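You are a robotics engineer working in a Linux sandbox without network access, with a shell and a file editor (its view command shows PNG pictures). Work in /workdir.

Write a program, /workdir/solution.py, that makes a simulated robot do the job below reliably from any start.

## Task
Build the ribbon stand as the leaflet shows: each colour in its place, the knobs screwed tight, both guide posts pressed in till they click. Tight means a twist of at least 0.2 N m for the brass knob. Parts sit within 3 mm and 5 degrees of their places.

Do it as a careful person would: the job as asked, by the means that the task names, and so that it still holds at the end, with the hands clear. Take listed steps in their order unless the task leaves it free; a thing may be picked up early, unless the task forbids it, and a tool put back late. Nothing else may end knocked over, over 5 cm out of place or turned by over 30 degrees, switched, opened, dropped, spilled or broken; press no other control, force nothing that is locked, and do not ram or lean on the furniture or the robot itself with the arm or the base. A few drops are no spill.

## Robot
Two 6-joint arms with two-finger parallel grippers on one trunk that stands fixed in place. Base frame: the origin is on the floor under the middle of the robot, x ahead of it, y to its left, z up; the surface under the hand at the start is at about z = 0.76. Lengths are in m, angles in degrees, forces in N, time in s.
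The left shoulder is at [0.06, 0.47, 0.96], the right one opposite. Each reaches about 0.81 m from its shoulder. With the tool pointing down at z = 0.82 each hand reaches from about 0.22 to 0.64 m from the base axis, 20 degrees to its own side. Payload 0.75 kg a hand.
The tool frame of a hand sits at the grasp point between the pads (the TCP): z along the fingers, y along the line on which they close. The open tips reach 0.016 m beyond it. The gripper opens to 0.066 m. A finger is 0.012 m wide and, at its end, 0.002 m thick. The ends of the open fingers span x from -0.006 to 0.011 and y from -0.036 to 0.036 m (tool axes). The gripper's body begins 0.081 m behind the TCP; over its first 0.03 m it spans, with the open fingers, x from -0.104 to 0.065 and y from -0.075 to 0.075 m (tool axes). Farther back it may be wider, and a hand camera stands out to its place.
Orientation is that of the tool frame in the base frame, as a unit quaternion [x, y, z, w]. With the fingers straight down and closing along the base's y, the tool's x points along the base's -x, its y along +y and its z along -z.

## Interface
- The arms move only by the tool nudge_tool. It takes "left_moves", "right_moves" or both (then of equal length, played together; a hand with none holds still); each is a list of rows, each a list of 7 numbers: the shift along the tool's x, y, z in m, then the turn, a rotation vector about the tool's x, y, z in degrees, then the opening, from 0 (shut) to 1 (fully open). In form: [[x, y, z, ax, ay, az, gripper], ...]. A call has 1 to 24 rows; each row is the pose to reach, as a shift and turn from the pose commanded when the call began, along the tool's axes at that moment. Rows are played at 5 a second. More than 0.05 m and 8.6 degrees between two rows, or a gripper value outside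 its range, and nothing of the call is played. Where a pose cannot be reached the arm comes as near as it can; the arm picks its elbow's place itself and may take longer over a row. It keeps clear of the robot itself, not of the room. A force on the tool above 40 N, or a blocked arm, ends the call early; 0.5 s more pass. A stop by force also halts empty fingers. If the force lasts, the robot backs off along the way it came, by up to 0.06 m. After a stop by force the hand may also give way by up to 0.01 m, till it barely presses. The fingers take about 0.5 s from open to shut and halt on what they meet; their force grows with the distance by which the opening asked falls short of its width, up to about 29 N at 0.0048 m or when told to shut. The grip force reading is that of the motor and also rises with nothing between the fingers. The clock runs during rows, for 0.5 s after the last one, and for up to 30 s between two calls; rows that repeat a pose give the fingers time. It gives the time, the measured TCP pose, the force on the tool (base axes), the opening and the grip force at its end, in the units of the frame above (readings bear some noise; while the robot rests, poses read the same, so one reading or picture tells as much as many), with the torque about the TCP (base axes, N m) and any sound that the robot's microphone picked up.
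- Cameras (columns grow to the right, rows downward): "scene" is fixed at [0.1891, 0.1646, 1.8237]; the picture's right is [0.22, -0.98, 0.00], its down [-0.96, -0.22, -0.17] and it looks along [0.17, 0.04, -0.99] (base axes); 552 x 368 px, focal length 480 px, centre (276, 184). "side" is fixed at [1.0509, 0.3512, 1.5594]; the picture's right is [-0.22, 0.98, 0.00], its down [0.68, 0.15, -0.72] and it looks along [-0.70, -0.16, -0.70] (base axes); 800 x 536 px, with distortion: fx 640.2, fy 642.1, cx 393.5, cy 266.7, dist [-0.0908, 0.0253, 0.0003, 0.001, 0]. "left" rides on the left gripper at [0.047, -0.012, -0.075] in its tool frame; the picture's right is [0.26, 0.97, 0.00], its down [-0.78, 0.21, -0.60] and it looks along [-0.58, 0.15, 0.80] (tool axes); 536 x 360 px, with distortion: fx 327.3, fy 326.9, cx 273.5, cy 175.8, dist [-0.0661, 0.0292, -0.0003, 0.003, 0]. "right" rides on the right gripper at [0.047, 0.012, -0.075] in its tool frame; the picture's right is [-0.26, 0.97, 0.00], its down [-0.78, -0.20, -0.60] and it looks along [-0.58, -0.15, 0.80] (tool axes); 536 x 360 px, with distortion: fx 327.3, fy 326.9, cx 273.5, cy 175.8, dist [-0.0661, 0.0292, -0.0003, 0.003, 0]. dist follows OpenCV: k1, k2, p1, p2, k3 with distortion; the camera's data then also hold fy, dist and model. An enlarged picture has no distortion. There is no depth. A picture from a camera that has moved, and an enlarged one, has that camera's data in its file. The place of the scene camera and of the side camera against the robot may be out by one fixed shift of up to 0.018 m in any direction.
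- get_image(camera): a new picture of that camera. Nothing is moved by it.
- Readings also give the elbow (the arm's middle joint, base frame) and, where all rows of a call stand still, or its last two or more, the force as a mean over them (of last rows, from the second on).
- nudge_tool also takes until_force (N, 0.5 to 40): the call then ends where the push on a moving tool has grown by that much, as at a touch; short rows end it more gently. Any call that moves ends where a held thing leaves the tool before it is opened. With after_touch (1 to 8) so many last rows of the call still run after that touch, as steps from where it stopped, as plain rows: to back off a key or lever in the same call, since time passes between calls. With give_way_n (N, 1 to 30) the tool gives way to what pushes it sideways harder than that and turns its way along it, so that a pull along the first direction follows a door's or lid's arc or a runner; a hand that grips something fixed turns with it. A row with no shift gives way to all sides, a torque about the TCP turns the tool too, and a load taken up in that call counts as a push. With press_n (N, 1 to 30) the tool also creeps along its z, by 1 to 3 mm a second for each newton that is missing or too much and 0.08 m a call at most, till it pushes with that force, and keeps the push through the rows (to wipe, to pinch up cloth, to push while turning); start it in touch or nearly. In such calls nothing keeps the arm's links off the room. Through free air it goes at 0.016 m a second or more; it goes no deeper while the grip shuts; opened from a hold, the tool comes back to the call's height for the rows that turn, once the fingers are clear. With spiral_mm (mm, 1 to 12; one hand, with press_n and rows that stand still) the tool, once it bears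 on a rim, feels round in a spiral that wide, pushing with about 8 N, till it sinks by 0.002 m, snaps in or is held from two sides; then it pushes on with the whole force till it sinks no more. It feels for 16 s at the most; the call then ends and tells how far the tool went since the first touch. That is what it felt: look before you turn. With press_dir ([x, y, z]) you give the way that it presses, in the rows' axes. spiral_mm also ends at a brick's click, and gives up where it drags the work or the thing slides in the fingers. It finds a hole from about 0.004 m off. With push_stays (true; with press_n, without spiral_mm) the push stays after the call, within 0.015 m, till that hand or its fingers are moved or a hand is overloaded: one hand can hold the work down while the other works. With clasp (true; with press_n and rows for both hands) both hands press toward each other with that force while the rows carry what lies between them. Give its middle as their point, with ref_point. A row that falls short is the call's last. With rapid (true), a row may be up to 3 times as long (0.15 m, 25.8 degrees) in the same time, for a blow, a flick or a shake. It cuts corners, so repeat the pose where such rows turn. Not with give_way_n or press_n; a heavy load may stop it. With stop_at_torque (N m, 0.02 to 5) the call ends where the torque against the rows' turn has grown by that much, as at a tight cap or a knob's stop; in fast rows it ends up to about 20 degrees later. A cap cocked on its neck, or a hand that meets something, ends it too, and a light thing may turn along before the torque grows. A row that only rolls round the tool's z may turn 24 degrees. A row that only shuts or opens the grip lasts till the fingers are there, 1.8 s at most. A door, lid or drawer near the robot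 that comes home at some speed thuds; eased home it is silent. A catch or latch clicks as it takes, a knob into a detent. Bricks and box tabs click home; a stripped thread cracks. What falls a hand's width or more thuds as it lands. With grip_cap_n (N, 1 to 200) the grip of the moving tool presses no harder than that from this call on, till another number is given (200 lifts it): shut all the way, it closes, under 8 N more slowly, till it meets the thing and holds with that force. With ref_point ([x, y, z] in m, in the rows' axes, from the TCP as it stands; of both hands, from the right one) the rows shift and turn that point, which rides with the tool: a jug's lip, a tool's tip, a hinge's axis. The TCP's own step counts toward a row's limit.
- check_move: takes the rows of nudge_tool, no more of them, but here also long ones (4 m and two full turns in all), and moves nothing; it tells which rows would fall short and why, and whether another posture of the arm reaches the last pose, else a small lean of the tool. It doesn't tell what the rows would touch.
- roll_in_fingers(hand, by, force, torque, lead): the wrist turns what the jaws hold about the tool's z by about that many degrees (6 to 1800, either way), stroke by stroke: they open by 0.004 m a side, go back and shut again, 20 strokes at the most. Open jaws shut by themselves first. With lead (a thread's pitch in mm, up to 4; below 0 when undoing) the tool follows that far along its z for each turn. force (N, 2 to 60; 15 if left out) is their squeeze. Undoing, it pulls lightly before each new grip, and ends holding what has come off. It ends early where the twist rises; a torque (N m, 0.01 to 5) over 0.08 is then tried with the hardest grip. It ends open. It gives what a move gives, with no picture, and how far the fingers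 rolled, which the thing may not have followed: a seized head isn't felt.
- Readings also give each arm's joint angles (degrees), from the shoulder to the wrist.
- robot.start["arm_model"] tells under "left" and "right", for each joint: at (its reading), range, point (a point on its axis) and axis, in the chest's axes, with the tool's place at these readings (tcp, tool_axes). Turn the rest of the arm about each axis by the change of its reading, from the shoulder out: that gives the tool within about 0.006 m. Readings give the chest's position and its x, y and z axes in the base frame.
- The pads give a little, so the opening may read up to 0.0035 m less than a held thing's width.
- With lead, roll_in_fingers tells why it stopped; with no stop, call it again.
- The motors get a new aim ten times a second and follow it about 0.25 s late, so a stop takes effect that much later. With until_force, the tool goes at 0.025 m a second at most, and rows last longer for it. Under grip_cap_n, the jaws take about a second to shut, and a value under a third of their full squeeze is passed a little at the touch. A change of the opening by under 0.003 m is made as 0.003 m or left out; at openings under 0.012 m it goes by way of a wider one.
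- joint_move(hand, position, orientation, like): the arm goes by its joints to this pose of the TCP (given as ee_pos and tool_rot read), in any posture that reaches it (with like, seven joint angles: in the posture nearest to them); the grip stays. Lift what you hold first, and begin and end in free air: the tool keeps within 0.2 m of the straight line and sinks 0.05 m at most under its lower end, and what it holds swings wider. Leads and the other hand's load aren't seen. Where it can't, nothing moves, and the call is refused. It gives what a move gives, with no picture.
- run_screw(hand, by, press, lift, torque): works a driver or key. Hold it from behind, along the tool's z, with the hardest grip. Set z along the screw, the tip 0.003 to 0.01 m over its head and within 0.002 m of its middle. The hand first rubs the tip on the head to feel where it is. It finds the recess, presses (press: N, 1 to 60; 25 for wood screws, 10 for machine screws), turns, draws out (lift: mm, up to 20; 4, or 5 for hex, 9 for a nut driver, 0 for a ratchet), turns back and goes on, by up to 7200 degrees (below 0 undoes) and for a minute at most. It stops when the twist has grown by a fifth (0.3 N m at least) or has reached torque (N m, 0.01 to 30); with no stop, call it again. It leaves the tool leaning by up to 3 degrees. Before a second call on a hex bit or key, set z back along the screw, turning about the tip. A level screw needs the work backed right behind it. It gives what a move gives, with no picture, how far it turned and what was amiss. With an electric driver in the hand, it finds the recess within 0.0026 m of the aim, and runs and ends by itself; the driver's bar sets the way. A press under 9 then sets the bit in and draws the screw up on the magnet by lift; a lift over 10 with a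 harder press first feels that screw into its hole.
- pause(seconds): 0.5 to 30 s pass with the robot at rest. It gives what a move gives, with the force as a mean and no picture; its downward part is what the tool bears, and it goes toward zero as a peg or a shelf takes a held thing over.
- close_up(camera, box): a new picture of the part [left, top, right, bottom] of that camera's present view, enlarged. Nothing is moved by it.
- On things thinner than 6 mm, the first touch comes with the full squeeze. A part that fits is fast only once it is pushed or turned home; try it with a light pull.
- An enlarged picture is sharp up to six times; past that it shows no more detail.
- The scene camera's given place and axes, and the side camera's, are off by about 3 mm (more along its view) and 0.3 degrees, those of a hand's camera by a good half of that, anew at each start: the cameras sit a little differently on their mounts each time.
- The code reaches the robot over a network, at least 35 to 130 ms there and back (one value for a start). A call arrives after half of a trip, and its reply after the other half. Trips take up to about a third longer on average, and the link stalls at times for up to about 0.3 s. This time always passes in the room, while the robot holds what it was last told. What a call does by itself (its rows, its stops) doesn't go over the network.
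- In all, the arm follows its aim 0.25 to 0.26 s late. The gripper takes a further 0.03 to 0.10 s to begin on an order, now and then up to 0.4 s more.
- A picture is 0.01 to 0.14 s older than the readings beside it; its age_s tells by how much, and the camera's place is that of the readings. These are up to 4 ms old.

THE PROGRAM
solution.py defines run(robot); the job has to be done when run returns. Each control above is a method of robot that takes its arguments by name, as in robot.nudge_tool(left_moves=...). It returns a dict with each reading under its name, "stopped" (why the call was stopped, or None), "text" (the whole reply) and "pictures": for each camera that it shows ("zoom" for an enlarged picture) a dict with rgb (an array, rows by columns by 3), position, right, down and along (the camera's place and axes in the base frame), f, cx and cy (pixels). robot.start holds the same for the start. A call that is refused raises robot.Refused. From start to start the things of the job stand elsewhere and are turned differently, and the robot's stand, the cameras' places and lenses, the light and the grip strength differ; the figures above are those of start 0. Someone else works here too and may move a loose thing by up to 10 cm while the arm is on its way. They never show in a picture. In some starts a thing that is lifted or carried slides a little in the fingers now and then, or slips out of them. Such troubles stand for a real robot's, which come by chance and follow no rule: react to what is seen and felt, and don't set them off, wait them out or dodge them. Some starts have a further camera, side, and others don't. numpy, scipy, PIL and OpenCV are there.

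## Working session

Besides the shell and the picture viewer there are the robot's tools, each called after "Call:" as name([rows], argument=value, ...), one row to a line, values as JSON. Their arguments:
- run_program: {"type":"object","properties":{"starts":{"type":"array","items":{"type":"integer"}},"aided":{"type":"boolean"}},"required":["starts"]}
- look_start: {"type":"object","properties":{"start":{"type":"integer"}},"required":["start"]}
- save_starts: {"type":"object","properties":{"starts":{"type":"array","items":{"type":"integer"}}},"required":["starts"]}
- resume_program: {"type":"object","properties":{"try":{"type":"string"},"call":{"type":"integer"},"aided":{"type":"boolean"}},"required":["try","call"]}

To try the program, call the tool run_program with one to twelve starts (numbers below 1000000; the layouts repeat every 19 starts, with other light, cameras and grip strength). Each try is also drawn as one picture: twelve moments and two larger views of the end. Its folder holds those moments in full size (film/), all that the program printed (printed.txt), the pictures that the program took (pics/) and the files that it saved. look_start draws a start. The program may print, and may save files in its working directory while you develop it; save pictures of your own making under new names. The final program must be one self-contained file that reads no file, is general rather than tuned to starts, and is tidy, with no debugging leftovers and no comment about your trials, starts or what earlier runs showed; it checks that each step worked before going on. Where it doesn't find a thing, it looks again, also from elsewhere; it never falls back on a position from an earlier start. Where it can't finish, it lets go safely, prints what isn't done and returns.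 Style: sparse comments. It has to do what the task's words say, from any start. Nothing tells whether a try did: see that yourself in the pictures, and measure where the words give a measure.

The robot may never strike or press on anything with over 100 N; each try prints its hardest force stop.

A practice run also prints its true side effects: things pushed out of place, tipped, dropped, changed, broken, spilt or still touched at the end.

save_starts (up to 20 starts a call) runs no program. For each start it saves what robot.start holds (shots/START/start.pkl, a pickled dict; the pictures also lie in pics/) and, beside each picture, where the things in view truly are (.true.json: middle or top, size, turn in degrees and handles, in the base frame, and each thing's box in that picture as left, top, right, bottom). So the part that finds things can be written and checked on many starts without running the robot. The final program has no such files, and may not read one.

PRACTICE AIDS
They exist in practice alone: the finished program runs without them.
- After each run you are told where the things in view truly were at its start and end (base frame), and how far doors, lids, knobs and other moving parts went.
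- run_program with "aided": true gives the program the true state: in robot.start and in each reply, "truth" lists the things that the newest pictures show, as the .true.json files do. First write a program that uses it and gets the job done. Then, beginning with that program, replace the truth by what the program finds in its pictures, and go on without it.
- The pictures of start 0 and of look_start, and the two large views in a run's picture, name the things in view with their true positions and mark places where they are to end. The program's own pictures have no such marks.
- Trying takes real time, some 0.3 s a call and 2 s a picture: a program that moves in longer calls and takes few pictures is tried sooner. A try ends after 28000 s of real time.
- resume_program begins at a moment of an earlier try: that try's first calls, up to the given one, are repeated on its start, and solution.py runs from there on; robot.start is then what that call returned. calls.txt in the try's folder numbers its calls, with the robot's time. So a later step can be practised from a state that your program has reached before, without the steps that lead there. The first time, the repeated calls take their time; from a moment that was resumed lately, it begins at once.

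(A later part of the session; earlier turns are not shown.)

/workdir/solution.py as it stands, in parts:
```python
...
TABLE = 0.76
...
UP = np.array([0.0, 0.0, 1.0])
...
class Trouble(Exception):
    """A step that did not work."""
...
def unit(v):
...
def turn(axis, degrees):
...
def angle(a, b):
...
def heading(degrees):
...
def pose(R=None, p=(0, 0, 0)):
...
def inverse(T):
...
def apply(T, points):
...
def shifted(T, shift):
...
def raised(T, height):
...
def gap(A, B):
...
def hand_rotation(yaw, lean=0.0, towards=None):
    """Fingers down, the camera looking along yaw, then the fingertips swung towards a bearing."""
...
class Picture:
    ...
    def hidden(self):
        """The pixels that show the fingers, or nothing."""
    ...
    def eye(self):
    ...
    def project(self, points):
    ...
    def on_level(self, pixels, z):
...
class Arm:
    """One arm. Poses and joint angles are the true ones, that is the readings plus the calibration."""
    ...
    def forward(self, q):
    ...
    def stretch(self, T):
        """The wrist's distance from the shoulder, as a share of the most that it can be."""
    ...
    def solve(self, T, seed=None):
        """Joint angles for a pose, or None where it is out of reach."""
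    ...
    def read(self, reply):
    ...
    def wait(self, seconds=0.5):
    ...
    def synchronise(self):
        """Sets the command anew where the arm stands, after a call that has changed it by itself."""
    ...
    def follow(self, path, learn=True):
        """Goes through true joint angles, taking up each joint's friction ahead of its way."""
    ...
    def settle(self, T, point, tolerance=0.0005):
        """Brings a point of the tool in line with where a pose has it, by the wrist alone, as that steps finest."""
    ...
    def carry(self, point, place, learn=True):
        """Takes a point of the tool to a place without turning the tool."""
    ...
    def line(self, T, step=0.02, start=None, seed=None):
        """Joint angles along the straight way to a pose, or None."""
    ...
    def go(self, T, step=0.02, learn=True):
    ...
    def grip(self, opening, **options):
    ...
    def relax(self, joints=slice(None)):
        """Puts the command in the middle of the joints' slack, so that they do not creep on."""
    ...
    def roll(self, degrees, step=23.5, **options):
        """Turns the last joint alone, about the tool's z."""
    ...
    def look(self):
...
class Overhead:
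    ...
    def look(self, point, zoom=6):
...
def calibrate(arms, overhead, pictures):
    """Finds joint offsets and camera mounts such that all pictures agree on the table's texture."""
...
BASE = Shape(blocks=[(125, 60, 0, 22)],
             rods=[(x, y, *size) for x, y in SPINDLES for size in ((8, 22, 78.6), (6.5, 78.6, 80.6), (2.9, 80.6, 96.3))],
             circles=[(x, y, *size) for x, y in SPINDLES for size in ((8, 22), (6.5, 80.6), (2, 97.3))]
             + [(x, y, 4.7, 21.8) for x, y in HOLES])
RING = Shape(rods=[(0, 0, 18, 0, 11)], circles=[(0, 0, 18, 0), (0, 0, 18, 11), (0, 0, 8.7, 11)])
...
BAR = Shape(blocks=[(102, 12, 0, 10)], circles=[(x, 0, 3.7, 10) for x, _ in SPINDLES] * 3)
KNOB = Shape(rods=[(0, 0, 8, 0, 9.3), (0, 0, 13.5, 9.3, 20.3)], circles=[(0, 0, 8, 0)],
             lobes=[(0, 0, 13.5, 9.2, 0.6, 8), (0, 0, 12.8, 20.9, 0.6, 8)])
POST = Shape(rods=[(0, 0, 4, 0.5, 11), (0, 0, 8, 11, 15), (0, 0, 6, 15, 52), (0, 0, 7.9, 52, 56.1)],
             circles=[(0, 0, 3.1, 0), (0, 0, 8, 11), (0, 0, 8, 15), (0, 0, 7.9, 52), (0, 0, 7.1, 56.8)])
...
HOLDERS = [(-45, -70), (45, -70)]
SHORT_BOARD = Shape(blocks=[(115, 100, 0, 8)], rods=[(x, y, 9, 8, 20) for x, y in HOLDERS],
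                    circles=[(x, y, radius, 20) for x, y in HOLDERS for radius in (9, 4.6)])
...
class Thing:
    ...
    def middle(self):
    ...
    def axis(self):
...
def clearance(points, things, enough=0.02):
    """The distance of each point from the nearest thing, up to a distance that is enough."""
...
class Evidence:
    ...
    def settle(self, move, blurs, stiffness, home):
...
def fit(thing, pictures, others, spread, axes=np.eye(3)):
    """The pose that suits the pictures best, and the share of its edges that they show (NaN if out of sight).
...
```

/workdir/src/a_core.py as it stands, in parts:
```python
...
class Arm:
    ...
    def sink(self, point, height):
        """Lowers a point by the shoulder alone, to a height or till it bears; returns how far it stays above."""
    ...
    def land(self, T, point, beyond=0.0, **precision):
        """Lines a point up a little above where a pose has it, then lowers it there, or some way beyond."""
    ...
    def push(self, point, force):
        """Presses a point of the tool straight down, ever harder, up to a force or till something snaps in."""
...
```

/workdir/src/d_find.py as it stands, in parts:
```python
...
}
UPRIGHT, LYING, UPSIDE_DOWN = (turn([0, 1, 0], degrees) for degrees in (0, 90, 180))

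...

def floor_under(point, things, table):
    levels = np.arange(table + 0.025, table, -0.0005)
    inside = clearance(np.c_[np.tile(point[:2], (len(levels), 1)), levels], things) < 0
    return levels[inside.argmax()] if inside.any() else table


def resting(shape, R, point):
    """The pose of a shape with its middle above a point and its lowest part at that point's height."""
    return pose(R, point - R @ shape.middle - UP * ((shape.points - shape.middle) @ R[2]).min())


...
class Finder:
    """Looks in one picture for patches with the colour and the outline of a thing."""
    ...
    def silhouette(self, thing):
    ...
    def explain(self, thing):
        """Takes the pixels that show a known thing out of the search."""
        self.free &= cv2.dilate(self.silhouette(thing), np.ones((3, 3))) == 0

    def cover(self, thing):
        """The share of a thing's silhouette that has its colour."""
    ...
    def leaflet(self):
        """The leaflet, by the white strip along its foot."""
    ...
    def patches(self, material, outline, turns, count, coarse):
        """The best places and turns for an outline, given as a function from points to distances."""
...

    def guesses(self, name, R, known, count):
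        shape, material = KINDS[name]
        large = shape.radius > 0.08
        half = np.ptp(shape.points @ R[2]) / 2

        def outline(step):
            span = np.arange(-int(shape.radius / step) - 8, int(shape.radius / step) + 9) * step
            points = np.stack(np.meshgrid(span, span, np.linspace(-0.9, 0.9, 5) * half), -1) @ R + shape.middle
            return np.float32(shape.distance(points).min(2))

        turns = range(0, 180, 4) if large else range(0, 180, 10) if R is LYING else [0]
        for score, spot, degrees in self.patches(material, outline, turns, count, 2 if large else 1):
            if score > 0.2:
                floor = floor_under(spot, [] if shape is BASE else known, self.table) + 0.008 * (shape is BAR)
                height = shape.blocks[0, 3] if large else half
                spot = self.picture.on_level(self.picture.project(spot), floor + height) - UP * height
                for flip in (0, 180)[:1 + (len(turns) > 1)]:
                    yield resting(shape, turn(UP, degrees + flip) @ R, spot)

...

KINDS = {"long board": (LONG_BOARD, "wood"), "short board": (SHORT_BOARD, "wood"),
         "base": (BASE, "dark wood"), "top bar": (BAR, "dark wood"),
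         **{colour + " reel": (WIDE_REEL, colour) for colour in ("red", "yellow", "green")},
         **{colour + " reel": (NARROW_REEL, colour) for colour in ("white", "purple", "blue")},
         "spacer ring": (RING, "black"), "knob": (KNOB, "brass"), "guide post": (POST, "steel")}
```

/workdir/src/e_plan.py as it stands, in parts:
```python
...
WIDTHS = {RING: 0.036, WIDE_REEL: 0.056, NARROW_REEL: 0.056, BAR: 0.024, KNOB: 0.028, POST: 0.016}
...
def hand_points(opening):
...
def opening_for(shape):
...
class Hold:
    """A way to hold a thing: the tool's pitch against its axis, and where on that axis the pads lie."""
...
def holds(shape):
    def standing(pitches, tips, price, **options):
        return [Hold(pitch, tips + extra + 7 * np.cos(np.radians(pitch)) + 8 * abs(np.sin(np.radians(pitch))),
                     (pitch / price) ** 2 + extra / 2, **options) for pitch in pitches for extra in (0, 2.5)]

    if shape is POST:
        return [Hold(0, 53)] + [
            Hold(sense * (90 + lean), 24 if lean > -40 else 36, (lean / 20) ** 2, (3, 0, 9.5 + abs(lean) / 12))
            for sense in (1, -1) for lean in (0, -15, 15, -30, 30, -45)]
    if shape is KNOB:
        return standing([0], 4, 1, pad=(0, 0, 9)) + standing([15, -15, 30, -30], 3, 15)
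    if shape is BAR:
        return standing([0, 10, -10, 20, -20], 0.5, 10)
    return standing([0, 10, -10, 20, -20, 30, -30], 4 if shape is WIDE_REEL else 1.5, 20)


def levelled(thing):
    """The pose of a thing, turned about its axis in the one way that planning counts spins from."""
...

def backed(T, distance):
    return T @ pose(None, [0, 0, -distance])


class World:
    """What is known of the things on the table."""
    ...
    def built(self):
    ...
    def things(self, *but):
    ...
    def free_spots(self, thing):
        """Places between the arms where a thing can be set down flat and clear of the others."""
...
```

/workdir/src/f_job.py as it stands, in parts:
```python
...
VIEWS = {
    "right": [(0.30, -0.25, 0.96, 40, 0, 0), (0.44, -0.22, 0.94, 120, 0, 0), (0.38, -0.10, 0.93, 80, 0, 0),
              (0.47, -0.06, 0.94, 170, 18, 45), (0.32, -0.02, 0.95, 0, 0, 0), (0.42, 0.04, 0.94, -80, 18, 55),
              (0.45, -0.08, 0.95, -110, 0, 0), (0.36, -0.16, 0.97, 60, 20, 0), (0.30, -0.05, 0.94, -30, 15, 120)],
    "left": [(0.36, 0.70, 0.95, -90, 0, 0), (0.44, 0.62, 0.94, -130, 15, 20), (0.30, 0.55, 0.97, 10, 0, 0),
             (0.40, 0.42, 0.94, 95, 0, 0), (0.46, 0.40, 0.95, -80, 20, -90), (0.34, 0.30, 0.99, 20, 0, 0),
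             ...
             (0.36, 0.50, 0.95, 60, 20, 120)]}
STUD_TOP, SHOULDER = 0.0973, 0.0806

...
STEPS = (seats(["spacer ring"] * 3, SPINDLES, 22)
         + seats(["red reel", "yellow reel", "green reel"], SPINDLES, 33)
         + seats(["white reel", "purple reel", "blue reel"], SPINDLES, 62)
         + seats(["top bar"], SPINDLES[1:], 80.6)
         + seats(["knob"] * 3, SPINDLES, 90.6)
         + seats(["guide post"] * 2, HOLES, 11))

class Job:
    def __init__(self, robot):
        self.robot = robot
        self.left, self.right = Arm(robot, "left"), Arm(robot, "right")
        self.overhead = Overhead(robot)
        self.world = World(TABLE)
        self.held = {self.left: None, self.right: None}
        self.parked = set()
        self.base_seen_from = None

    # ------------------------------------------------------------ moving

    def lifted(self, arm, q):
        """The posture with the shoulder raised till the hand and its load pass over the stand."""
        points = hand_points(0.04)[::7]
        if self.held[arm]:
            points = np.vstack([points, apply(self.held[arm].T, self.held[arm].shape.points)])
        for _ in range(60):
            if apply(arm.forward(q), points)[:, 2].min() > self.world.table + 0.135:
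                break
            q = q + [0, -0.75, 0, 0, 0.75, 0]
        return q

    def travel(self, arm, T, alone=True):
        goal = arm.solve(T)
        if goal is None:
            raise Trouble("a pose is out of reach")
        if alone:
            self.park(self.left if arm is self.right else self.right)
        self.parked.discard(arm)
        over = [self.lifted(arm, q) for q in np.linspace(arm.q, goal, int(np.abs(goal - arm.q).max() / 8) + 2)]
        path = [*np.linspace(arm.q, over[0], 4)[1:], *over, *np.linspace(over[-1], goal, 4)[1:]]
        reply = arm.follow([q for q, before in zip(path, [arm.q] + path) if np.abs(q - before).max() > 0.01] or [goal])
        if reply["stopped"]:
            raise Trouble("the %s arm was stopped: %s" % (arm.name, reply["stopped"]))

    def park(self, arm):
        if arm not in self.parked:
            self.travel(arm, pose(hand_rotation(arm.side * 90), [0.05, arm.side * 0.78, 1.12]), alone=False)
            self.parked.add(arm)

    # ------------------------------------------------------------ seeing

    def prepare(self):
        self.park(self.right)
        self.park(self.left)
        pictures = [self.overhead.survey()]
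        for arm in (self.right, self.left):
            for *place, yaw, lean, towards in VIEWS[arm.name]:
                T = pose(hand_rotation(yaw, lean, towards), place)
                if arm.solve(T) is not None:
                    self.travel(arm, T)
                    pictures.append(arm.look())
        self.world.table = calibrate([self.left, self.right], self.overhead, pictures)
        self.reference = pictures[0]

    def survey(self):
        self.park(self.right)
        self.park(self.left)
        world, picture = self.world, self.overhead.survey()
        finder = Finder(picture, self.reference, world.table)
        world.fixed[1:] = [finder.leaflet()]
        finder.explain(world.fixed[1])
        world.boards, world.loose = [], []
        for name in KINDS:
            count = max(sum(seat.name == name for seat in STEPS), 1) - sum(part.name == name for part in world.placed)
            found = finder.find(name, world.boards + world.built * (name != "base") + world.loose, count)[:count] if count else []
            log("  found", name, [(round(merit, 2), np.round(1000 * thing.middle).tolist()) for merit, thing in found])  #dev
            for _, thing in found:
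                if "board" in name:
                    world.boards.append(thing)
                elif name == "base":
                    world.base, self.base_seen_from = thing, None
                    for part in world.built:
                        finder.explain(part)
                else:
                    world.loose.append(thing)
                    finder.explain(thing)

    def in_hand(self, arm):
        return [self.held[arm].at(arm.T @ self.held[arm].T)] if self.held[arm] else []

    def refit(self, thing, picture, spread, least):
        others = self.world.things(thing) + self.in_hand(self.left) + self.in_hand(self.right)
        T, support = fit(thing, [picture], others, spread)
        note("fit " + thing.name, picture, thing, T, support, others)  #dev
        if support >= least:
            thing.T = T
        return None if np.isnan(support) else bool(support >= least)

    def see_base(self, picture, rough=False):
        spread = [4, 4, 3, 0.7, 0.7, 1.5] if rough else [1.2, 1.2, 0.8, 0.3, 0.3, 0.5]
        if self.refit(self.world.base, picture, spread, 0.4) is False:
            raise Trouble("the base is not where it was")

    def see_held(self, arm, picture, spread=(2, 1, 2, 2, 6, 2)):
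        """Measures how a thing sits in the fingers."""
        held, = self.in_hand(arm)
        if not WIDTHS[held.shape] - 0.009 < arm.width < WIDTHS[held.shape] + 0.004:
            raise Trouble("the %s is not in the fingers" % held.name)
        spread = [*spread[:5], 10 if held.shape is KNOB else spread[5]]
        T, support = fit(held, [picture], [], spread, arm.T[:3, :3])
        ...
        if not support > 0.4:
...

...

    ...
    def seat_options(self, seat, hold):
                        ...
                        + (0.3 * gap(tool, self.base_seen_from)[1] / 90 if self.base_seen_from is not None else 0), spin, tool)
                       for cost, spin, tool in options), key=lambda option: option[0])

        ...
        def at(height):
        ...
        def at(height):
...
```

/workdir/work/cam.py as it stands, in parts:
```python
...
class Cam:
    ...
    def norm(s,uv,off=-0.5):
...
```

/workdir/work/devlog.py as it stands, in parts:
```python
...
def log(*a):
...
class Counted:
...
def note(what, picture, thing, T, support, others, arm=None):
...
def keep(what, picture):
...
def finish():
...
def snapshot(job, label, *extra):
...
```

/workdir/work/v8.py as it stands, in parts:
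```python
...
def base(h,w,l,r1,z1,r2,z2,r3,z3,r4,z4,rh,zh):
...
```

```bash
cd /workdir; python - <<'EOF'
s=open('src/d_find.py').read()
a=s.index('def floor_under'); b=s.index('def resting')
s=s[:a]+'''def floor_behind(picture, point, things, table):
    """The height at which the line of sight through a point meets a thing or the table."""
    levels = np.arange(table + 0.115, table, -0.0005)
    way = point - picture.eye
    inside = clearance(picture.eye + np.outer((levels - picture.eye[2]) / way[2], way), things) < 0
    return levels[inside.argmax()] if inside.any() else table


def attitudes(shape, fallen):
    """The ways in which a thing may rest."""
    if shape is POST:
        return [LYING]
    if not fallen:
        return [UPRIGHT]
    return [UPRIGHT] + {KNOB: [UPSIDE_DOWN, LYING, turn([0, 1, 0], 57)], BAR: [turn([1, 0, 0], 90)]}.get(shape, [LYING])


'''+s[b:]
a=s.index('    def guesses'); b=s.index('KINDS = {')
s=s[:a]+'''    def guesses(self, name, R, known, count, fallen):
        shape, material = KINDS[name]
        large = shape.radius > 0.08
        half = np.ptp(shape.points @ R[2]) / 2

        def outline(step):
            span = np.arange(-int(shape.radius / step) - 8, int(shape.radius / step) + 9) * step
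            points = np.stack(np.meshgrid(span, span, np.linspace(-0.9, 0.9, 5) * half), -1) @ R + shape.middle
            return np.float32(shape.distance(points).min(2))

        turns = range(0, 180, 4) if large else range(0, 180, 10) if abs(R[2, 2]) < 0.9 else [0]
        floors = [] if shape is BASE else [thing for thing in known if fallen or thing.shape.radius > 0.08]
        for score, spot, degrees in self.patches(material, outline, turns, count, 2 if large else 1):
            if score > 0.2:
                floor = floor_behind(self.picture, spot, floors, self.table) + RISER * (shape is BAR and not fallen)
                height = shape.blocks[0, 3] if large else half
                spot = self.picture.on_level(self.picture.project(spot), floor + height) - UP * height
                for flip in (0, 180)[:1 + (len(turns) > 1)]:
                    yield resting(shape, turn(UP, degrees + flip) @ R, spot)

    def find(self, name, known, count, fallen=False):
        """Things of a kind with their merits, the most likely first."""
        shape, found = KINDS[name][0], []
        spare = {POST: 4, RING: 2}.get(shape, 1)
        poses = [T for R in attitudes(shape, fallen) for T in self.guesses(name, R, known, count + spare, fallen)]
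        if shape is POST:
            poses += [board.T @ pose(None, [x / 1000, y / 1000, 0.009])
                      for board in known if board.shape is SHORT_BOARD for x, y in HOLDERS]
        spread = [3, 3, 2.5, 9, 9, 15 if shape is KNOB else 4]
        if shape.radius > 0.08:
            spread = [3, 3, 4, 5, 5, 1.5] if fallen else [3, 3, 1, 0.1, 0.1, 1.5]
        for T in poses:
            thing = Thing(name, shape, T)
            thing.T, support = fit(thing, [self.picture], known, spread)
            found.append((np.nan_to_num(support) * self.cover(thing) ** 0.5, thing))
        chosen = []
        for merit, thing in sorted(found, key=lambda item: -item[0]):
            if all(np.linalg.norm(thing.middle - other.middle) > 0.016 for _, other in chosen):
                chosen.append((merit, thing))
        return chosen


'''+s[b:]
s=s.replace("UPRIGHT, LYING, UPSIDE_DOWN =","RISER = 0.008\nUPRIGHT, LYING, UPSIDE_DOWN =")
open('src/d_find.py','w').write(s)

s=open('src/e_plan.py').read()
s=s.replace("standing([15, -15, 30, -30], 3, 15)","standing([15, -15, 30, -30], 3, 15) + [Hold(pitch, 15, 4) for pitch in (45, -45, 90, -90, 135, -135)]")
s=s.replace("    return standing([0, 10, -10, 20, -20, 30, -30], 4 if","    return standing([0, 10, -10, 20, -20, 30, -30, 45, -45], 4 if")
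open('src/e_plan.py','w').write(s)

s=open('src/f_job.py').read()
a=s.index('class Job:')
head=s[:a].replace("STUD_TOP, SHOULDER = 0.0973, 0.0806","STUD_TOP, SPINDLE_TOP, BASE_TOP = 0.0973, 0.0806, 0.022\nTIPS, PADS = np.array([0.003, 0, 0.016]), np.array([0, 0, 0.009])")
open('src/f_job.py','w').write(head+'''class Job:
    def __init__(self, robot):
        self.robot = robot
        self.left, self.right = self.arms = Arm(robot, "left"), Arm(robot, "right")
        self.overhead = Overhead(robot)
        self.world = World(TABLE)
        self.reference = self.base_seen_from = None
        self.held, self.holds = dict.fromkeys(self.arms), {}
        self.parked, self.fallen, self.missed, self.failed = set(), set(), [], []

    # ------------------------------------------------------------ moving

    def lifted(self, arm, q):
        """The posture with the shoulder raised till the hand and its load pass over the stand."""
        points = hand_points(0.04)[::7]
        if self.held[arm]:
            points = np.vstack([points, apply(self.held[arm].T, self.held[arm].shape.points)])
        for _ in range(60):
            if apply(arm.forward(q), points)[:, 2].min() > self.world.table + 0.135:
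                break
            q = q + [0, -0.75, 0, 0, 0.75, 0]
        return q

    def travel(self, arm, T, alone=True):
        goal = arm.solve(T)
        if goal is None:
            raise Trouble("a pose is out of reach")
        if alone:
            self.park(self.left if arm is self.right else self.right)
        self.parked.discard(arm)
        over = [self.lifted(arm, q) for q in np.linspace(arm.q, goal, int(np.abs(goal - arm.q).max() / 8) + 2)]
        path = [*np.linspace(arm.q, over[0], 4)[1:], *over, *np.linspace(over[-1], goal, 4)[1:]]
        arm.follow([q for q, before in zip(path, [arm.q] + path) if np.abs(q - before).max() > 0.01] or [goal])

    def park(self, arm):
        if arm not in self.parked:
            self.travel(arm, pose(hand_rotation(arm.side * 90), [0.05, arm.side * 0.78, 1.12]), alone=False)
            self.parked.add(arm)

    def rise(self, arm, height):
        """Goes straight up by a height, or by as much of it as the arm reaches."""
        for share in (1, 0.8, 0.6, 0.4, 0.2):
            if arm.line(raised(arm.T, share * height)):
                return arm.go(raised(arm.T, share * height), 0.01)

    # ------------------------------------------------------------ seeing

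    def tour(self, spin=0, every=1):
        """Pictures of the table from both hands."""
        for arm in (self.right, self.left):
            for *place, yaw, lean, towards in VIEWS[arm.name][::every]:
                T = pose(hand_rotation(yaw + spin, lean, towards), place)
                if arm.solve(T) is not None:
                    self.travel(arm, T)
                    yield arm.look()

    def prepare(self):
        self.park(self.right)
        self.park(self.left)
        pictures = [self.overhead.survey()]
        for spin in (0, 40, -40):
            pictures += self.tour(spin)
            try:
                self.world.table = calibrate(self.arms, self.overhead, pictures)
                self.reference = pictures[0]
                return
            except Trouble as trouble:
                print("Taking more pictures, as", trouble)
        raise Trouble("the cameras could not be calibrated")

    def wanted(self, name):
        return sum(seat.name == name for seat in STEPS if seat not in self.world.placed)

    def survey(self):
        """Finds all things anew with the overhead camera."""
        self.park(self.right)
        self.park(self.left)
        world, picture = self.world, self.overhead.survey()
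        keep("survey", picture)  #dev
        finder = Finder(picture, self.reference, world.table)
        world.fixed[1:] = [finder.leaflet()]
        finder.explain(world.fixed[1])
        world.boards, world.loose = [], []
        for name in ("long board", "short board"):
            world.boards += [thing for _, thing in finder.find(name, world.boards, 1)[:1]]
        self.find_base(finder)
        for name in sorted(dict.fromkeys(seat.name for seat in STEPS), key=lambda name: name in self.fallen):
            if self.wanted(name):
                found = self.find_parts(finder, name, self.missed)[:self.wanted(name)]
                log("  found", name, [("%.2f" % merit, np.round(1000 * thing.middle).tolist(), "%.2f" % thing.axis[2]) for merit, thing in found])  #dev
                for _, thing in found:
                    world.loose.append(thing)
                    finder.explain(thing)

    def find_base(self, finder):
        world, self.base_seen_from = self.world, None
        if world.base and self.refit(world.base, finder.picture, [3, 3, 1, 0.1, 0.1, 1.5], 0.5):
            return
        found = finder.find("base", world.boards, 1)
        if not found:
            raise Trouble("the base is not found")
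        log("  found base", "%.2f" % found[0][0], 1000 * found[0][1].middle)  #dev
        before, world.base = world.base, found[0][1]
        if world.placed and world.base.T[:3, 0] @ before.T[:3, 0] < 0:
            world.base.T = world.base.T @ pose(turn(UP, 180))

    def find_parts(self, finder, name, missed=()):
        """Loose parts of a kind in a picture; one that may have fallen is also sought on the stand."""
        world, free = self.world, finder.free
        fallen = name in self.fallen
        for part in world.built:
            if not fallen or KINDS[part.name][1] == KINDS[name][1]:
                finder.explain(part)
        found = finder.find(name, world.boards + world.built + world.loose, self.wanted(name) + len(missed), fallen)
        finder.free = free
        return [(merit, thing) for merit, thing in found if merit > 0.15
                and all(np.linalg.norm(thing.middle - place) > 0.012 for place in missed)]

    def spot(self, picture, name, around, reach):
        """The best match for a part near a place in a hand's picture, or None."""
        area = np.repeat(around[:2], 2) + np.array([-1, 1, -1, 1]) * reach
        finder = Finder(picture, self.reference, self.world.table, area)
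        for thing in self.world.loose:
            finder.explain(thing)
        found = self.find_parts(finder, name)
        log("  spotted", name, [("%.2f" % merit, np.round(1000 * thing.middle).tolist(), "%.2f" % thing.axis[2]) for merit, thing in found])  #dev
        keep("spot " + name, picture)  #dev
        return next((thing for merit, thing in found if merit > (0.35 if thing.shape is POST else 0.45)), None)

    def search(self, name):
        """Looks for a part all over the table with the hands' cameras."""
        self.world.loose = [thing for thing in self.world.loose if thing.name != name]
        for picture in self.tour(60 * len(self.missed)):
            thing = self.spot(picture, name, picture.eye, 0.25)
            if thing:
                self.world.loose.append(thing)
                return
        raise Trouble("no %s is found" % name)

    def in_hand(self, arm):
        return [self.held[arm].at(arm.T @ self.held[arm].T)] if self.held[arm] else []

    def refit(self, thing, picture, spread, least):
        """Moves a thing to where a picture shows it; False if it isn't there, None if its place is hidden."""
        others = self.world.things(thing) + self.in_hand(self.left) + self.in_hand(self.right)
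        T, support = fit(thing, [picture], others, spread)
        note("fit " + thing.name, picture, thing, T, support, others)  #dev
        if support >= least:
            thing.T = T
        return None if np.isnan(support) else bool(support >= least)

    def see_base(self, picture, rough=False):
        spreads = [[1.2, 1.2, 0.8, 0.3, 0.3, 0.5], [4, 4, 3, 0.7, 0.7, 1.5]]
        if all(self.refit(self.world.base, picture, spread, 0.4) is False for spread in spreads[rough:]):
            raise Trouble("the base is not where it was")

    def holding(self, arm):
        return bool(self.held[arm]) and -0.009 < arm.width - WIDTHS[self.held[arm].shape] < 0.004

    def see_held(self, arm, picture, spread=(1.5, 0.3, 1.5, 0.7, 1.5, 1)):
        """Measures how a thing sits in the fingers, where it may have slid."""
        held, = self.in_hand(arm)
        if not self.holding(arm):
            raise Trouble("the %s is not in the fingers" % held.name)
        spin = [0, 0, 0, 0, 0, 10 * (held.shape is KNOB)]
        T, support = fit(held, [picture], [], np.add(spread, spin), arm.T[:3, :3])
        slid, better = fit(held, [picture], [], np.add([4, 1, 4, 2, 12, 2], spin), arm.T[:3, :3])
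        if better > np.nan_to_num(support) + 0.06:
            log("    slid", support, better)  #dev
            T, support = slid, better
        note("held " + held.name, picture, held, T, support, [], arm)  #dev
        if not support > 0.4:
            raise Trouble("the %s is not seen in the fingers" % held.name)
        self.held[arm].T = inverse(arm.T) @ T

    def see_seat(self, seat):
        """The part that the left hand's camera shows at a seat, in the base's frame, or None."""
        world, picture = self.world, self.left.look()
        world.placed.append(seat)
        try:
            self.see_base(picture, seat.shape is KNOB)
        finally:
            world.placed.pop()
        self.base_seen_from = self.left.T
        part = seat.at(world.base.T @ seat.T)
        seen = self.refit(part, picture, [0.8, 0.8, 2.5, 2, 2, {KNOB: 15, BAR: 0.5}.get(seat.shape, 1)], 0.45)
        part.T = inverse(world.base.T) @ part.T
        log("  seat", seen, 1000 * (part.middle - seat.middle), round(angle(part.axis, UP), 1))  #dev
        return part if seen and np.linalg.norm((part.middle - seat.middle)[:2]) < 0.003 else None

    # ------------------------------------------------------------ picking up and setting down

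    def view_pose(self, arm, tool):
        for rise in (0.06, 0.045, 0.03, 0.015, 0):
            T = raised(backed(tool, 0.07 - rise), rise) @ pose(None, [0.02, 0, 0])
            if arm.stretch(T) < 0.99:
                break
        return T

    def sight(self, arm, thing, tool):
        """Measures a thing and its neighbours from near by; False if it lies otherwise than planned for."""
        world, planned = self.world, thing.at(thing.T)
        arm.opening = Arm.FULL
        self.travel(arm, self.view_pose(arm, tool))
        picture = arm.look()
        seen = self.refit(thing, picture, [4, 4, 2.5, 5, 5, 12 if thing.shape is KNOB else 3], 0.45)
        if not seen or thing.name in self.fallen:
            world.loose.remove(thing)
            found = self.spot(picture, thing.name, planned.middle, 0.05 if seen else 0.13)
            if not (found or seen):
                self.missed.append(planned.middle)
                raise Trouble("the %s is not where it was seen" % thing.name)
            thing.T = facing(found or thing, planned.axis)
            world.loose.append(thing)
        for other in world.loose:
            if other is not thing and np.linalg.norm(other.middle - thing.middle) < 0.07 + other.shape.radius:
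                self.refit(other, picture, [3, 3, 2, 3, 3, 3], 0.6)
        return np.linalg.norm(thing.middle - planned.middle) < 0.015 and angle(thing.axis, planned.axis) < 15

    def pick(self, arm, thing, hold, tool):
        def aim():
            T = levelled(thing)
            spins = np.arange(0, 360, 180 if thing.shape is BAR else 1)
            return min((hold.tool(T, spin) for spin in spins), key=lambda option: gap(option, tool)[1])

        if not self.sight(arm, thing, tool):
            return False
        arm.go(backed(aim(), 0.028))
        if not self.refit(thing, arm.look(), [1.5, 1.5, 1.5, 2, 2, 5 if thing.shape is KNOB else 2], 0.4):
            raise Trouble("the %s is not where it was seen" % thing.name)
        tool, tips = aim(), np.array([0, 0, 0.012])
        arm.opening = opening_for(thing.shape)
        arm.go(backed(tool, 0.02))
        arm.settle(backed(tool, (apply(tool, tips) - apply(arm.T, tips))[2] / tool[2, 2]), tips, 0.0015)
        self.failed.append((thing.middle, tool))
        if arm.land(tool, tips, tolerance=0.0009) > 0.005:
            raise Trouble("the fingers do not get down round the %s" % thing.name)
        arm.grip(0)
        log("  gripped", arm.width, arm.reply[arm.name + "_grip_force"], 1000 * apply(inverse(tool), arm.T[:3, 3]))  #dev
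        self.world.loose.remove(thing)
        self.held[arm], self.holds[arm] = thing.at(inverse(arm.T) @ thing.T), hold
        self.held[arm].T[1, 3] -= self.held[arm].middle[1]
        arm.go(raised(arm.T, 0.02), 0.007)
        self.see_held(arm, arm.look(), (2, 1, 2, 1, 1.5, 2))
        self.failed.pop()
        return True

    def tool_over(self, arm, T, like):
        """The tool's pose that puts the held thing at T, turned about its axis much as in another pose."""
        back = inverse(self.held[arm].T)
        spins = np.arange(0, 360, 180 if self.held[arm].shape is BAR else 1)
        return min((T @ pose(turn(UP, spin)) @ back for spin in spins), key=lambda option: gap(option, like)[1])

    def release(self, arm, rise):
        thing, = self.in_hand(arm)
        arm.grip(opening_for(thing.shape))
        self.held[arm] = None
        self.rise(arm, rise)
        return thing

    def set_down(self, arm, T, tool):
        self.travel(arm, raised(self.tool_over(arm, T, tool), 0.02))
        self.see_held(arm, arm.look())
        arm.land(self.tool_over(arm, T, tool), self.held[arm].middle, 0.001, tolerance=0.003, twist=5)
        thing = self.release(arm, 0.02)
        thing.T = facing(thing, T[:3, 2])
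        self.world.loose.append(thing)
        self.refit(thing, arm.look(), [2, 2, 2, 3, 3, 5], 0.5)

    def put_away(self, arm):
        """Sets the held thing down at a free spot."""
        thing, world = self.held[arm], self.world
        turns = [turn(UP, yaw) @ turn([0, 1, 0], tilt) for tilt in (0, 90, 45) for yaw in range(0, 360, 45)]
        spots = sorted(world.free_spots(thing), key=lambda spot: -spot[1])[:12]
        for R, (spot, _) in itertools.product(turns, spots):
            there = thing.at(resting(thing.shape, R, spot))
            for cost, _, tool in world.options(arm, there, self.holds[arm])[:1]:
                if cost < 6:
                    self.travel(arm, raised(self.tool_over(arm, there.T, tool), 0.01))
                    arm.sink(thing.middle, there.middle[2])
                    return self.release(arm, 0.03)
        raise Trouble("no place to set the %s down" % thing.name)

    # ------------------------------------------------------------ planning

    def takes(self, arm, thing, wanted):
        """The ways for an arm to take a thing, as cost, hold and tool's pose; those that failed count as worse."""
        found = []
        for hold in wanted:
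            options = [(hold.cost + cost + 3 * sum(
                np.linalg.norm(place - thing.middle) < 0.02 and gap(tool, tried)[1] < 20 for place, tried in self.failed),
                hold, tool) for cost, _, tool in self.world.options(arm, thing, hold)]
            found += sorted(options, key=cheapest)[:1]
        return sorted(found, key=cheapest)

    def seat_options(self, seat, hold):
        world = self.world
        part = seat.at(world.base.T @ seat.T)
        rise = STUD_TOP + 0.007 - seat.T[2, 3] if seat.shape is not POST else 0.025
        options = world.options(self.left, part, hold, [rise])
        along = world.base.T[:3, 0]
        return sorted(((cost + 2 * (tool[:3, 1] @ along) ** 2
                        + (0.3 * gap(tool, self.base_seen_from)[1] / 90 if self.base_seen_from is not None else 0), tool)
                       for cost, _, tool in options), key=cheapest)

    def seat_pose(self, seat):
        """A pose of the tool at a seat, for when no hold is chosen yet."""
        for hold in sorted(holds(seat.shape), key=lambda hold: hold.cost):
            for _, tool in self.seat_options(seat, hold)[:1]:
                return tool
        raise Trouble("the place of the %s is out of reach" % seat.name)

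    def direct(self, thing, seat, limit):
        """The best way for the left hand to take a thing straight to its seat: cost, hold, both poses."""
        best = (limit, None, None, None)
        for hold in sorted(holds(thing.shape), key=lambda hold: hold.cost):
            if hold.cost < best[0] and (hold.pitch == 0 or thing.shape not in (KNOB, POST)):
                for cost, _, take in self.takes(self.left, thing, [hold]):
                    if cost < best[0]:
                        for extra, put in self.seat_options(seat, hold)[:1]:
                            best = min(best, (cost + extra, hold, take, put), key=cheapest)
        return best

    def relay(self, thing, taker, goals):
        """Moves a thing to where a hand takes it well. A goal is a tilt for it and the holds wanted then."""
        world, best = self.world, (np.inf,)
        giver = self.left if taker is self.right else self.right
        takes = sorted(((cost, arm, hold, tool) for arm in self.arms
                        for cost, hold, tool in self.takes(arm, thing, holds(thing.shape))), key=cheapest)
        spots = sorted(world.free_spots(thing), key=lambda spot: max(
            np.linalg.norm((spot[0] - taker.shoulder)[:2]), 0.53) + 0.5 * max(
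            np.linalg.norm((spot[0] - giver.shoulder)[:2]), 0.55) - spot[1])
        for R, wanted in goals:
            turns = [turn(UP, yaw) @ R for yaw in range(0, 360, 45 if R is LYING or thing.shape is BAR else 360)]
            for cost, arm, hold, tool in takes[:8]:
                for (rank, (spot, _)), turned in itertools.product(enumerate(spots[:8]), turns):
                    if cost + 0.1 * rank < best[0] - 0.3:
                        there = thing.at(resting(thing.shape, turned, spot))
                        for extra, _, put in world.options(arm, there, hold, but=[thing])[:1]:
                            again = min([next_hold.cost + option[0] for next_hold in wanted for option
                                         in world.options(taker, there, next_hold, but=[thing])], default=np.inf)
                            if cost + 0.1 * rank + extra + again < best[0]:
                                best = (cost + 0.1 * rank + extra + again, arm, hold, tool, there.T, put)
            if len(best) > 1:
                _, arm, hold, tool, T, put = best
                log("  relay", arm.name, hold.pitch, round(best[0], 1), T[:3, 3] * 1000, T[:3, 2])  #dev
                if self.pick(arm, thing, hold, tool):
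                    self.set_down(arm, T, put)
                return
        self.missed.append(thing.middle)
        raise Trouble("there is no way to take the %s" % thing.name)

    def meeting(self, hold):
        """Where the hands meet with a post that the right one has in this hold: the post's pose and both tools'."""
        best, cap = (np.inf,), holds(POST)[0]
        points = hand_points(0.03)
        body = points[points[:, 2] < -0.04]
        for towards, spin in itertools.product((75, 100, 125), range(0, 360, 15)):
            T = pose(turn(heading(towards + 90), 38), [0.34, 0, 0.9])
            right = hold.tool(T, spin)
            q = self.right.solve(right) if angle(right[:3, 2], -UP) < 72 else None
            if q is None or q[4] < 15:
                continue
            tree = cKDTree(apply(right, points))
            for left in (cap.tool(T, spin) for spin in range(0, 360, 30)):
                p = self.left.solve(left)
                if p is not None:
                    room = tree.query(apply(left, np.vstack([body, body + [0.025, 0, -0.04]])))[0].min()
                    cost = (0.03 / room) ** 4 + sum((joints[5] / 165) ** 8 + (joints[3] / 60) ** 2 for joints in (p, q))
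                    best = min(best, (cost, T, right, left), key=cheapest)
        return best

    def hand_over(self):
        """Passes the post that the right hand has by its shaft to the left one, cap first."""
        left, right = self.arms
        _, T, offer, take = self.meeting(self.holds[right])
        self.travel(right, self.tool_over(right, T, offer))
        self.see_held(right, right.look())
        post, = self.in_hand(right)
        left.opening = 0.04
        self.travel(left, take @ pose(None, [0.025, 0, -0.04]), alone=False)
        cap, tips = holds(POST)[0], np.array([0, 0, 0.012])
        for distance, spread in ((0.021, [3, 3, 3, 1.5, 1.5, 1.5]), (0.012, [1.5, 1.5, 1.5, 1, 1, 1])):
            picture = left.look()
            right.read(left.reply)
            picture.other_hands = [(right.T, right.width)]
            T, support = fit(post, [picture], [], spread)
            note("offered post", picture, post, T, support, [])  #dev
            if not support > 0.4 or not self.holding(right):
                raise Trouble("the guide post is not seen in the right hand")
            post.T = T
            take = min((cap.tool(T, spin) for spin in range(360)), key=lambda option: gap(option, take)[1])
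            left.opening = 0.032
            left.go(backed(take, distance), 0.01)
        left.land(take, tips, tolerance=0.0008)
        left.grip(0)
        log("  gripped", left.width, 1000 * apply(inverse(take), left.T[:3, 3]))  #dev
        if left.width < 0.0125:
            raise Trouble("the left hand missed the guide post's cap")
        self.held[left], self.holds[left] = post.at(inverse(left.T) @ post.T), cap
        right.grip(0.034)
        self.held[right] = None
        right.go(backed(right.T, 0.07))
        self.park(right)
        self.see_held(left, left.look(), (2, 1, 2, 2, 4, 1))

    def inspect_base(self, seat, put):
        """Measures the base with the empty hand, from much the posture that a part goes on in."""
        seen = self.base_seen_from
        tool = self.view_pose(self.left, raised(put, max(SPINDLE_TOP - 0.03 - seat.T[2, 3], -0.02)
                                                if seat.shape is not POST else -0.04))
        if seen is None or gap(seen, tool)[1] > 12 or gap(seen, tool)[0] > 0.13:
            self.left.opening = Arm.FULL
            self.travel(self.left, tool)
            self.see_base(self.left.look(), rough=True)
            self.base_seen_from = self.left.T

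    def fetch(self, seat):
        """Gets the part for a seat into the left hand; returns the tool's pose for seating it."""
        world, left, right = self.world, self.left, self.right
        if len(self.missed) >= 2 or not any(thing.name == seat.name for thing in world.loose):
            self.search(seat.name)
        for _ in range(6):
            thing = min((thing for thing in world.loose if thing.name == seat.name),
                        key=lambda thing: np.linalg.norm(thing.middle - left.shoulder))
            thing.T = facing(thing, unit(left.shoulder - thing.middle) + UP)
            cost, hold, take, put = self.direct(thing, seat, 6 if thing.middle[1] < 0.15 else 15)
            log("  plan", hold and hold.pitch, round(cost, 1))  #dev
            if hold:
                self.inspect_base(seat, put)
                if self.pick(left, thing, hold, take):
                    return put
            elif seat.shape is POST:
                wanted = [hold for hold in holds(POST) if abs(hold.pitch) >= 90]
                takes = [take for take in self.takes(right, thing, wanted) if take[0] < 8]
                if not takes:
                    self.relay(thing, right, [(LYING, [hold for hold in wanted if hold.cost == 0])])
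                    continue
                put = self.seat_pose(seat)
                self.inspect_base(seat, put)
                log("  handover", takes[0][1].pitch, round(takes[0][0], 1))  #dev
                if self.pick(right, thing, *takes[0][1:]):
                    self.hand_over()
                    return put
            else:
                slanted = [hold for hold in holds(seat.shape) if abs(hold.pitch) == 45]
                self.relay(thing, left, [(UPRIGHT, holds(seat.shape)[:1]), (LYING, slanted)])
        raise Trouble("the %s could not be taken" % seat.name)

    # ------------------------------------------------------------ building

    def enter(self, seat, put, mouth, depth, needed):
        """Lines the held part up and lowers it past a mouth's height; tries again where it lands on the rim."""
        arm, world = self.left, self.world
        clear = BASE_TOP + 0.018 if seat.shape is POST else STUD_TOP + 0.011
        for attempt in range(4):
            if attempt:
                self.rise(arm, clear - mouth)
            else:
                self.travel(arm, self.over_seat(seat, put, clear))
            picture = arm.look()
            self.see_held(arm, picture)
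            self.see_base(picture)
            aside = 0.0012 * heading(120 * attempt) * (attempt > 0)
            above = arm.land(shifted(self.over_seat(seat, put, mouth), aside), self.held[arm].T[:3, 3], depth,
                             twist=0.2 if seat.shape is BAR else 2)
            log("  entered %.1f" % (1000 * above), 1000 * apply(inverse(world.base.T @ seat.T), self.in_hand(arm)[0].T[:3, 3]))  #dev
            if above < -needed:
                return
        raise Trouble("the %s does not go in" % seat.name)

    def over_seat(self, seat, put, height):
        return self.tool_over(self.left, self.world.base.T @ raised(seat.T, height - seat.T[2, 3]), put)

    def thread(self, seat, put):
        """Lowers the held ring, reel or bar over its spindle onto its seat."""
        arm, level = self.left, seat.T[2, 3]
        mouth = STUD_TOP if seat.shape is BAR else SPINDLE_TOP
        self.enter(seat, put, mouth, 0.006, 0.003)
        foot = self.held[arm].T[:3, 3]
        for height in np.linspace(mouth - 0.006, level + 0.004, int((mouth - level) / 0.025) + 2)[1:]:
            miss = arm.carry(foot, apply(self.over_seat(seat, put, height), foot))
            log("    lowered", 1000 * miss)  #dev
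            if miss[2] > 0.008:
                break
        arm.sink(foot, apply(self.over_seat(seat, put, level), foot)[2])
        self.release(arm, max(STUD_TOP + 0.01 - level, 0.035))

    def regrip(self, seat):
        """Shuts the fingers on the knob that sits on its stud."""
        arm = self.left
        place = apply(self.world.base.T @ seat.T, UP * 0.0135)
        if abs(apply(arm.T, PADS)[2] - place[2]) > 0.0035:
            arm.land(shifted(arm.T, place - apply(arm.T, PADS)), PADS, tolerance=0.002)
        shift = (place - apply(arm.T, PADS)) * [1, 1, 0]
        log("    regrip", 1000 * (place - apply(arm.T, PADS)))  #dev
        arm.settle(shifted(arm.T, shift), PADS, 0.001)
        arm.grip(0)
        if abs(arm.width - WIDTHS[KNOB]) > 0.005:
            raise Trouble("the knob is not on its stud")

    def stroke(self):
        """Turns the knob as far as the wrist goes; tells whether it has come tight."""
        arm = self.left
        while arm.rolled < 160:
            idle = arm.twist
            if arm.roll(min(165 - arm.rolled, 140), 6, stop_at_torque=0.12):
                most = 0
                for _ in range(min(6, int((169 - arm.rolled) / 2))):
                    arm.roll(2)
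                    most = max(most, arm.twist)
                    log("    tighten j6 %.1f lag %.2f twist %.2f idle %.2f w %.1f" % (arm.rolled, (arm.reading - arm.command)[5], arm.twist, idle, 1000 * arm.width))  #dev
                    if most > 0.34:
                        break
                return most > 0.27
        log("    stroke twist %.2f w %.1f" % (arm.twist, 1000 * arm.width))  #dev
        return False

    def screw(self, seat, put):
        """Turns the knob on its stud down tight, stroke by stroke."""
        arm = self.left
        if not self.held[arm]:
            arm.opening = 0.04
            self.travel(arm, raised(put, 0.03))
            self.regrip(seat)
        self.held[arm] = None
        for _ in range(12):
            arm.relax()
            tight = self.stroke()
            arm.grip(0.04)
            if tight:
                self.rise(arm, 0.03)
                arm.synchronise()
                self.travel(arm, raised(put, 0.035))
                return
            arm.roll(-165 - arm.rolled)
            self.regrip(seat)
        raise Trouble("the knob does not come tight")

    def press(self, seat, post):
        """Presses on the cap of the post that stands in its hole, with the shut fingertips."""
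        arm = self.left
        top = apply(self.world.base.T @ post.T, UP * POST.high[2])
        arm.grip(0.003)
        arm.land(shifted(arm.T, top - apply(arm.T, TIPS)), TIPS, 0.002, tolerance=0.001)
        arm.push(TIPS, 34)
        arm.opening = opening_for(POST)
        self.rise(arm, 0.02)

    def step(self, seat, again):
        """Brings one part into its seat, going on from what an earlier attempt has left there."""
        arm, part = self.left, None
        log("STEP", seat.name, again)  #dev
        snapshot(self, "step", seat, again)  #dev
        if again:
            put = self.seat_pose(seat)
            self.inspect_base(seat, put)
            arm.opening = opening_for(seat.shape)
            self.travel(arm, raised(put, 0.035 if seat.shape is POST else max(STUD_TOP + 0.01 - seat.T[2, 3], 0.035)))
            part = self.see_seat(seat)
        if part is None:
            put = self.fetch(seat)
            snapshot(self, "fetched", seat, put)  #dev
        if seat.shape is KNOB:
            if part is None:
                self.enter(seat, put, STUD_TOP, 0.005, 0.0003)
            self.screw(seat, put)
            part = self.see_seat(seat)
        elif seat.shape is POST:
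            if part is None:
                self.enter(seat, put, BASE_TOP, 0.0105, 0.005)
                self.release(arm, 0.03)
                part = self.see_seat(seat)
            arm.sounds = ""
            if part:
                self.press(seat, part)
                part = self.see_seat(seat)
            if part and not arm.clicked and part.T[2, 3] > seat.T[2, 3] + 0.0007:
                raise Trouble("the guide post has not clicked in")
        elif part is None:
            self.thread(seat, put)
            part = self.see_seat(seat)
        if part is None or abs(part.middle[2] - seat.middle[2]) > 0.0035 or angle(part.axis, UP) > 5:
            raise Trouble("the %s is not in its place" % seat.name)
        self.world.placed.append(seat)
        self.missed, self.failed = [], []

    def let_go(self):
        """Sets down what the hands hold and takes them clear."""
        for arm in self.arms:
            arm.wait()
            if not self.holding(arm):
                self.held[arm] = None
                if arm not in self.parked:
                    arm.grip(arm.width + 0.012)
                    if arm.line(backed(arm.T, 0.03)):
                        arm.go(backed(arm.T, 0.03))
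        for arm in sorted(self.arms, key=self.holding):
            if arm not in self.parked:
                foot = (self.in_hand(arm)[0].T if self.held[arm] else arm.T @ pose(None, TIPS))[2, 3]
                self.rise(arm, max(self.world.table + STUD_TOP + 0.015 - foot, 0.01))
            if self.held[arm]:
                self.put_away(arm)
            self.park(arm)

    def build(self):
        self.prepare()
        for seat in STEPS:
            for attempt in range(8):
                try:
                    if attempt:
                        self.let_go()
                    if attempt or not self.world.base:
                        self.survey()
                    self.step(seat, attempt > 0)
                    break
                except (Trouble, self.robot.Refused) as trouble:
                    print("Trying again, as", trouble)
                    log("TROUBLE", trouble)  #dev
                    self.fallen.add(seat.name)
            else:
                raise Trouble("the %s could not be fitted" % seat.name)


def run(robot):
    robot = Counted(robot)  #dev
    job = Job(robot)
    try:
        job.build()
        print("The ribbon stand is built.")
    except (Trouble, robot.Refused) as trouble:
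        print("Stopped, as %s. Not done: %s." % (trouble, ", ".join(
            seat.name for seat in STEPS if seat not in job.world.placed)))
    except Exception:  #dev
        log(traceback.format_exc()); print("CRASH")  #dev
    try:
        job.let_go()
    except (Trouble, robot.Refused) as trouble:
        print("The hands are not clear, as", trouble)
    finish()  #dev
''')
s=open('src/e_plan.py').read()
s=s.replace('''def backed(T, distance):''','''def facing(thing, way):
    """The pose of a thing, with its axis turned towards a way if both its ends are alike."""
    if thing.shape in (KNOB, POST) or thing.axis @ way >= 0:
        return thing.T
    return thing.T @ pose(turn([1, 0, 0], 180), 2 * thing.shape.middle)


def cheapest(option):
    return option[0]


def backed(T, distance):''')
s=s.replace("key=lambda option: option[0])","key=cheapest)")
open('src/e_plan.py','w').write(s)
s=open('src/d_find.py').read()
s=s.replace("        self.free &= cv2.dilate(self.silhouette(thing), np.ones((3, 3))) == 0","        self.free = self.free & (cv2.dilate(self.silhouette(thing), np.ones((3, 3))) == 0)")
open('src/d_find.py','w').write(s)
EOF
cat > work/mk.sh <<'EOF'
cd /workdir; cat src/*.py work/devlog.py $1 > solution.py; python -m pyflakes solution.py 2>/dev/null | grep -v "imported but unused" | head
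EOF
sh work/mk.sh; python -c "import ast;ast.parse(open('solution.py').read())"
```

```text
(no output)
```

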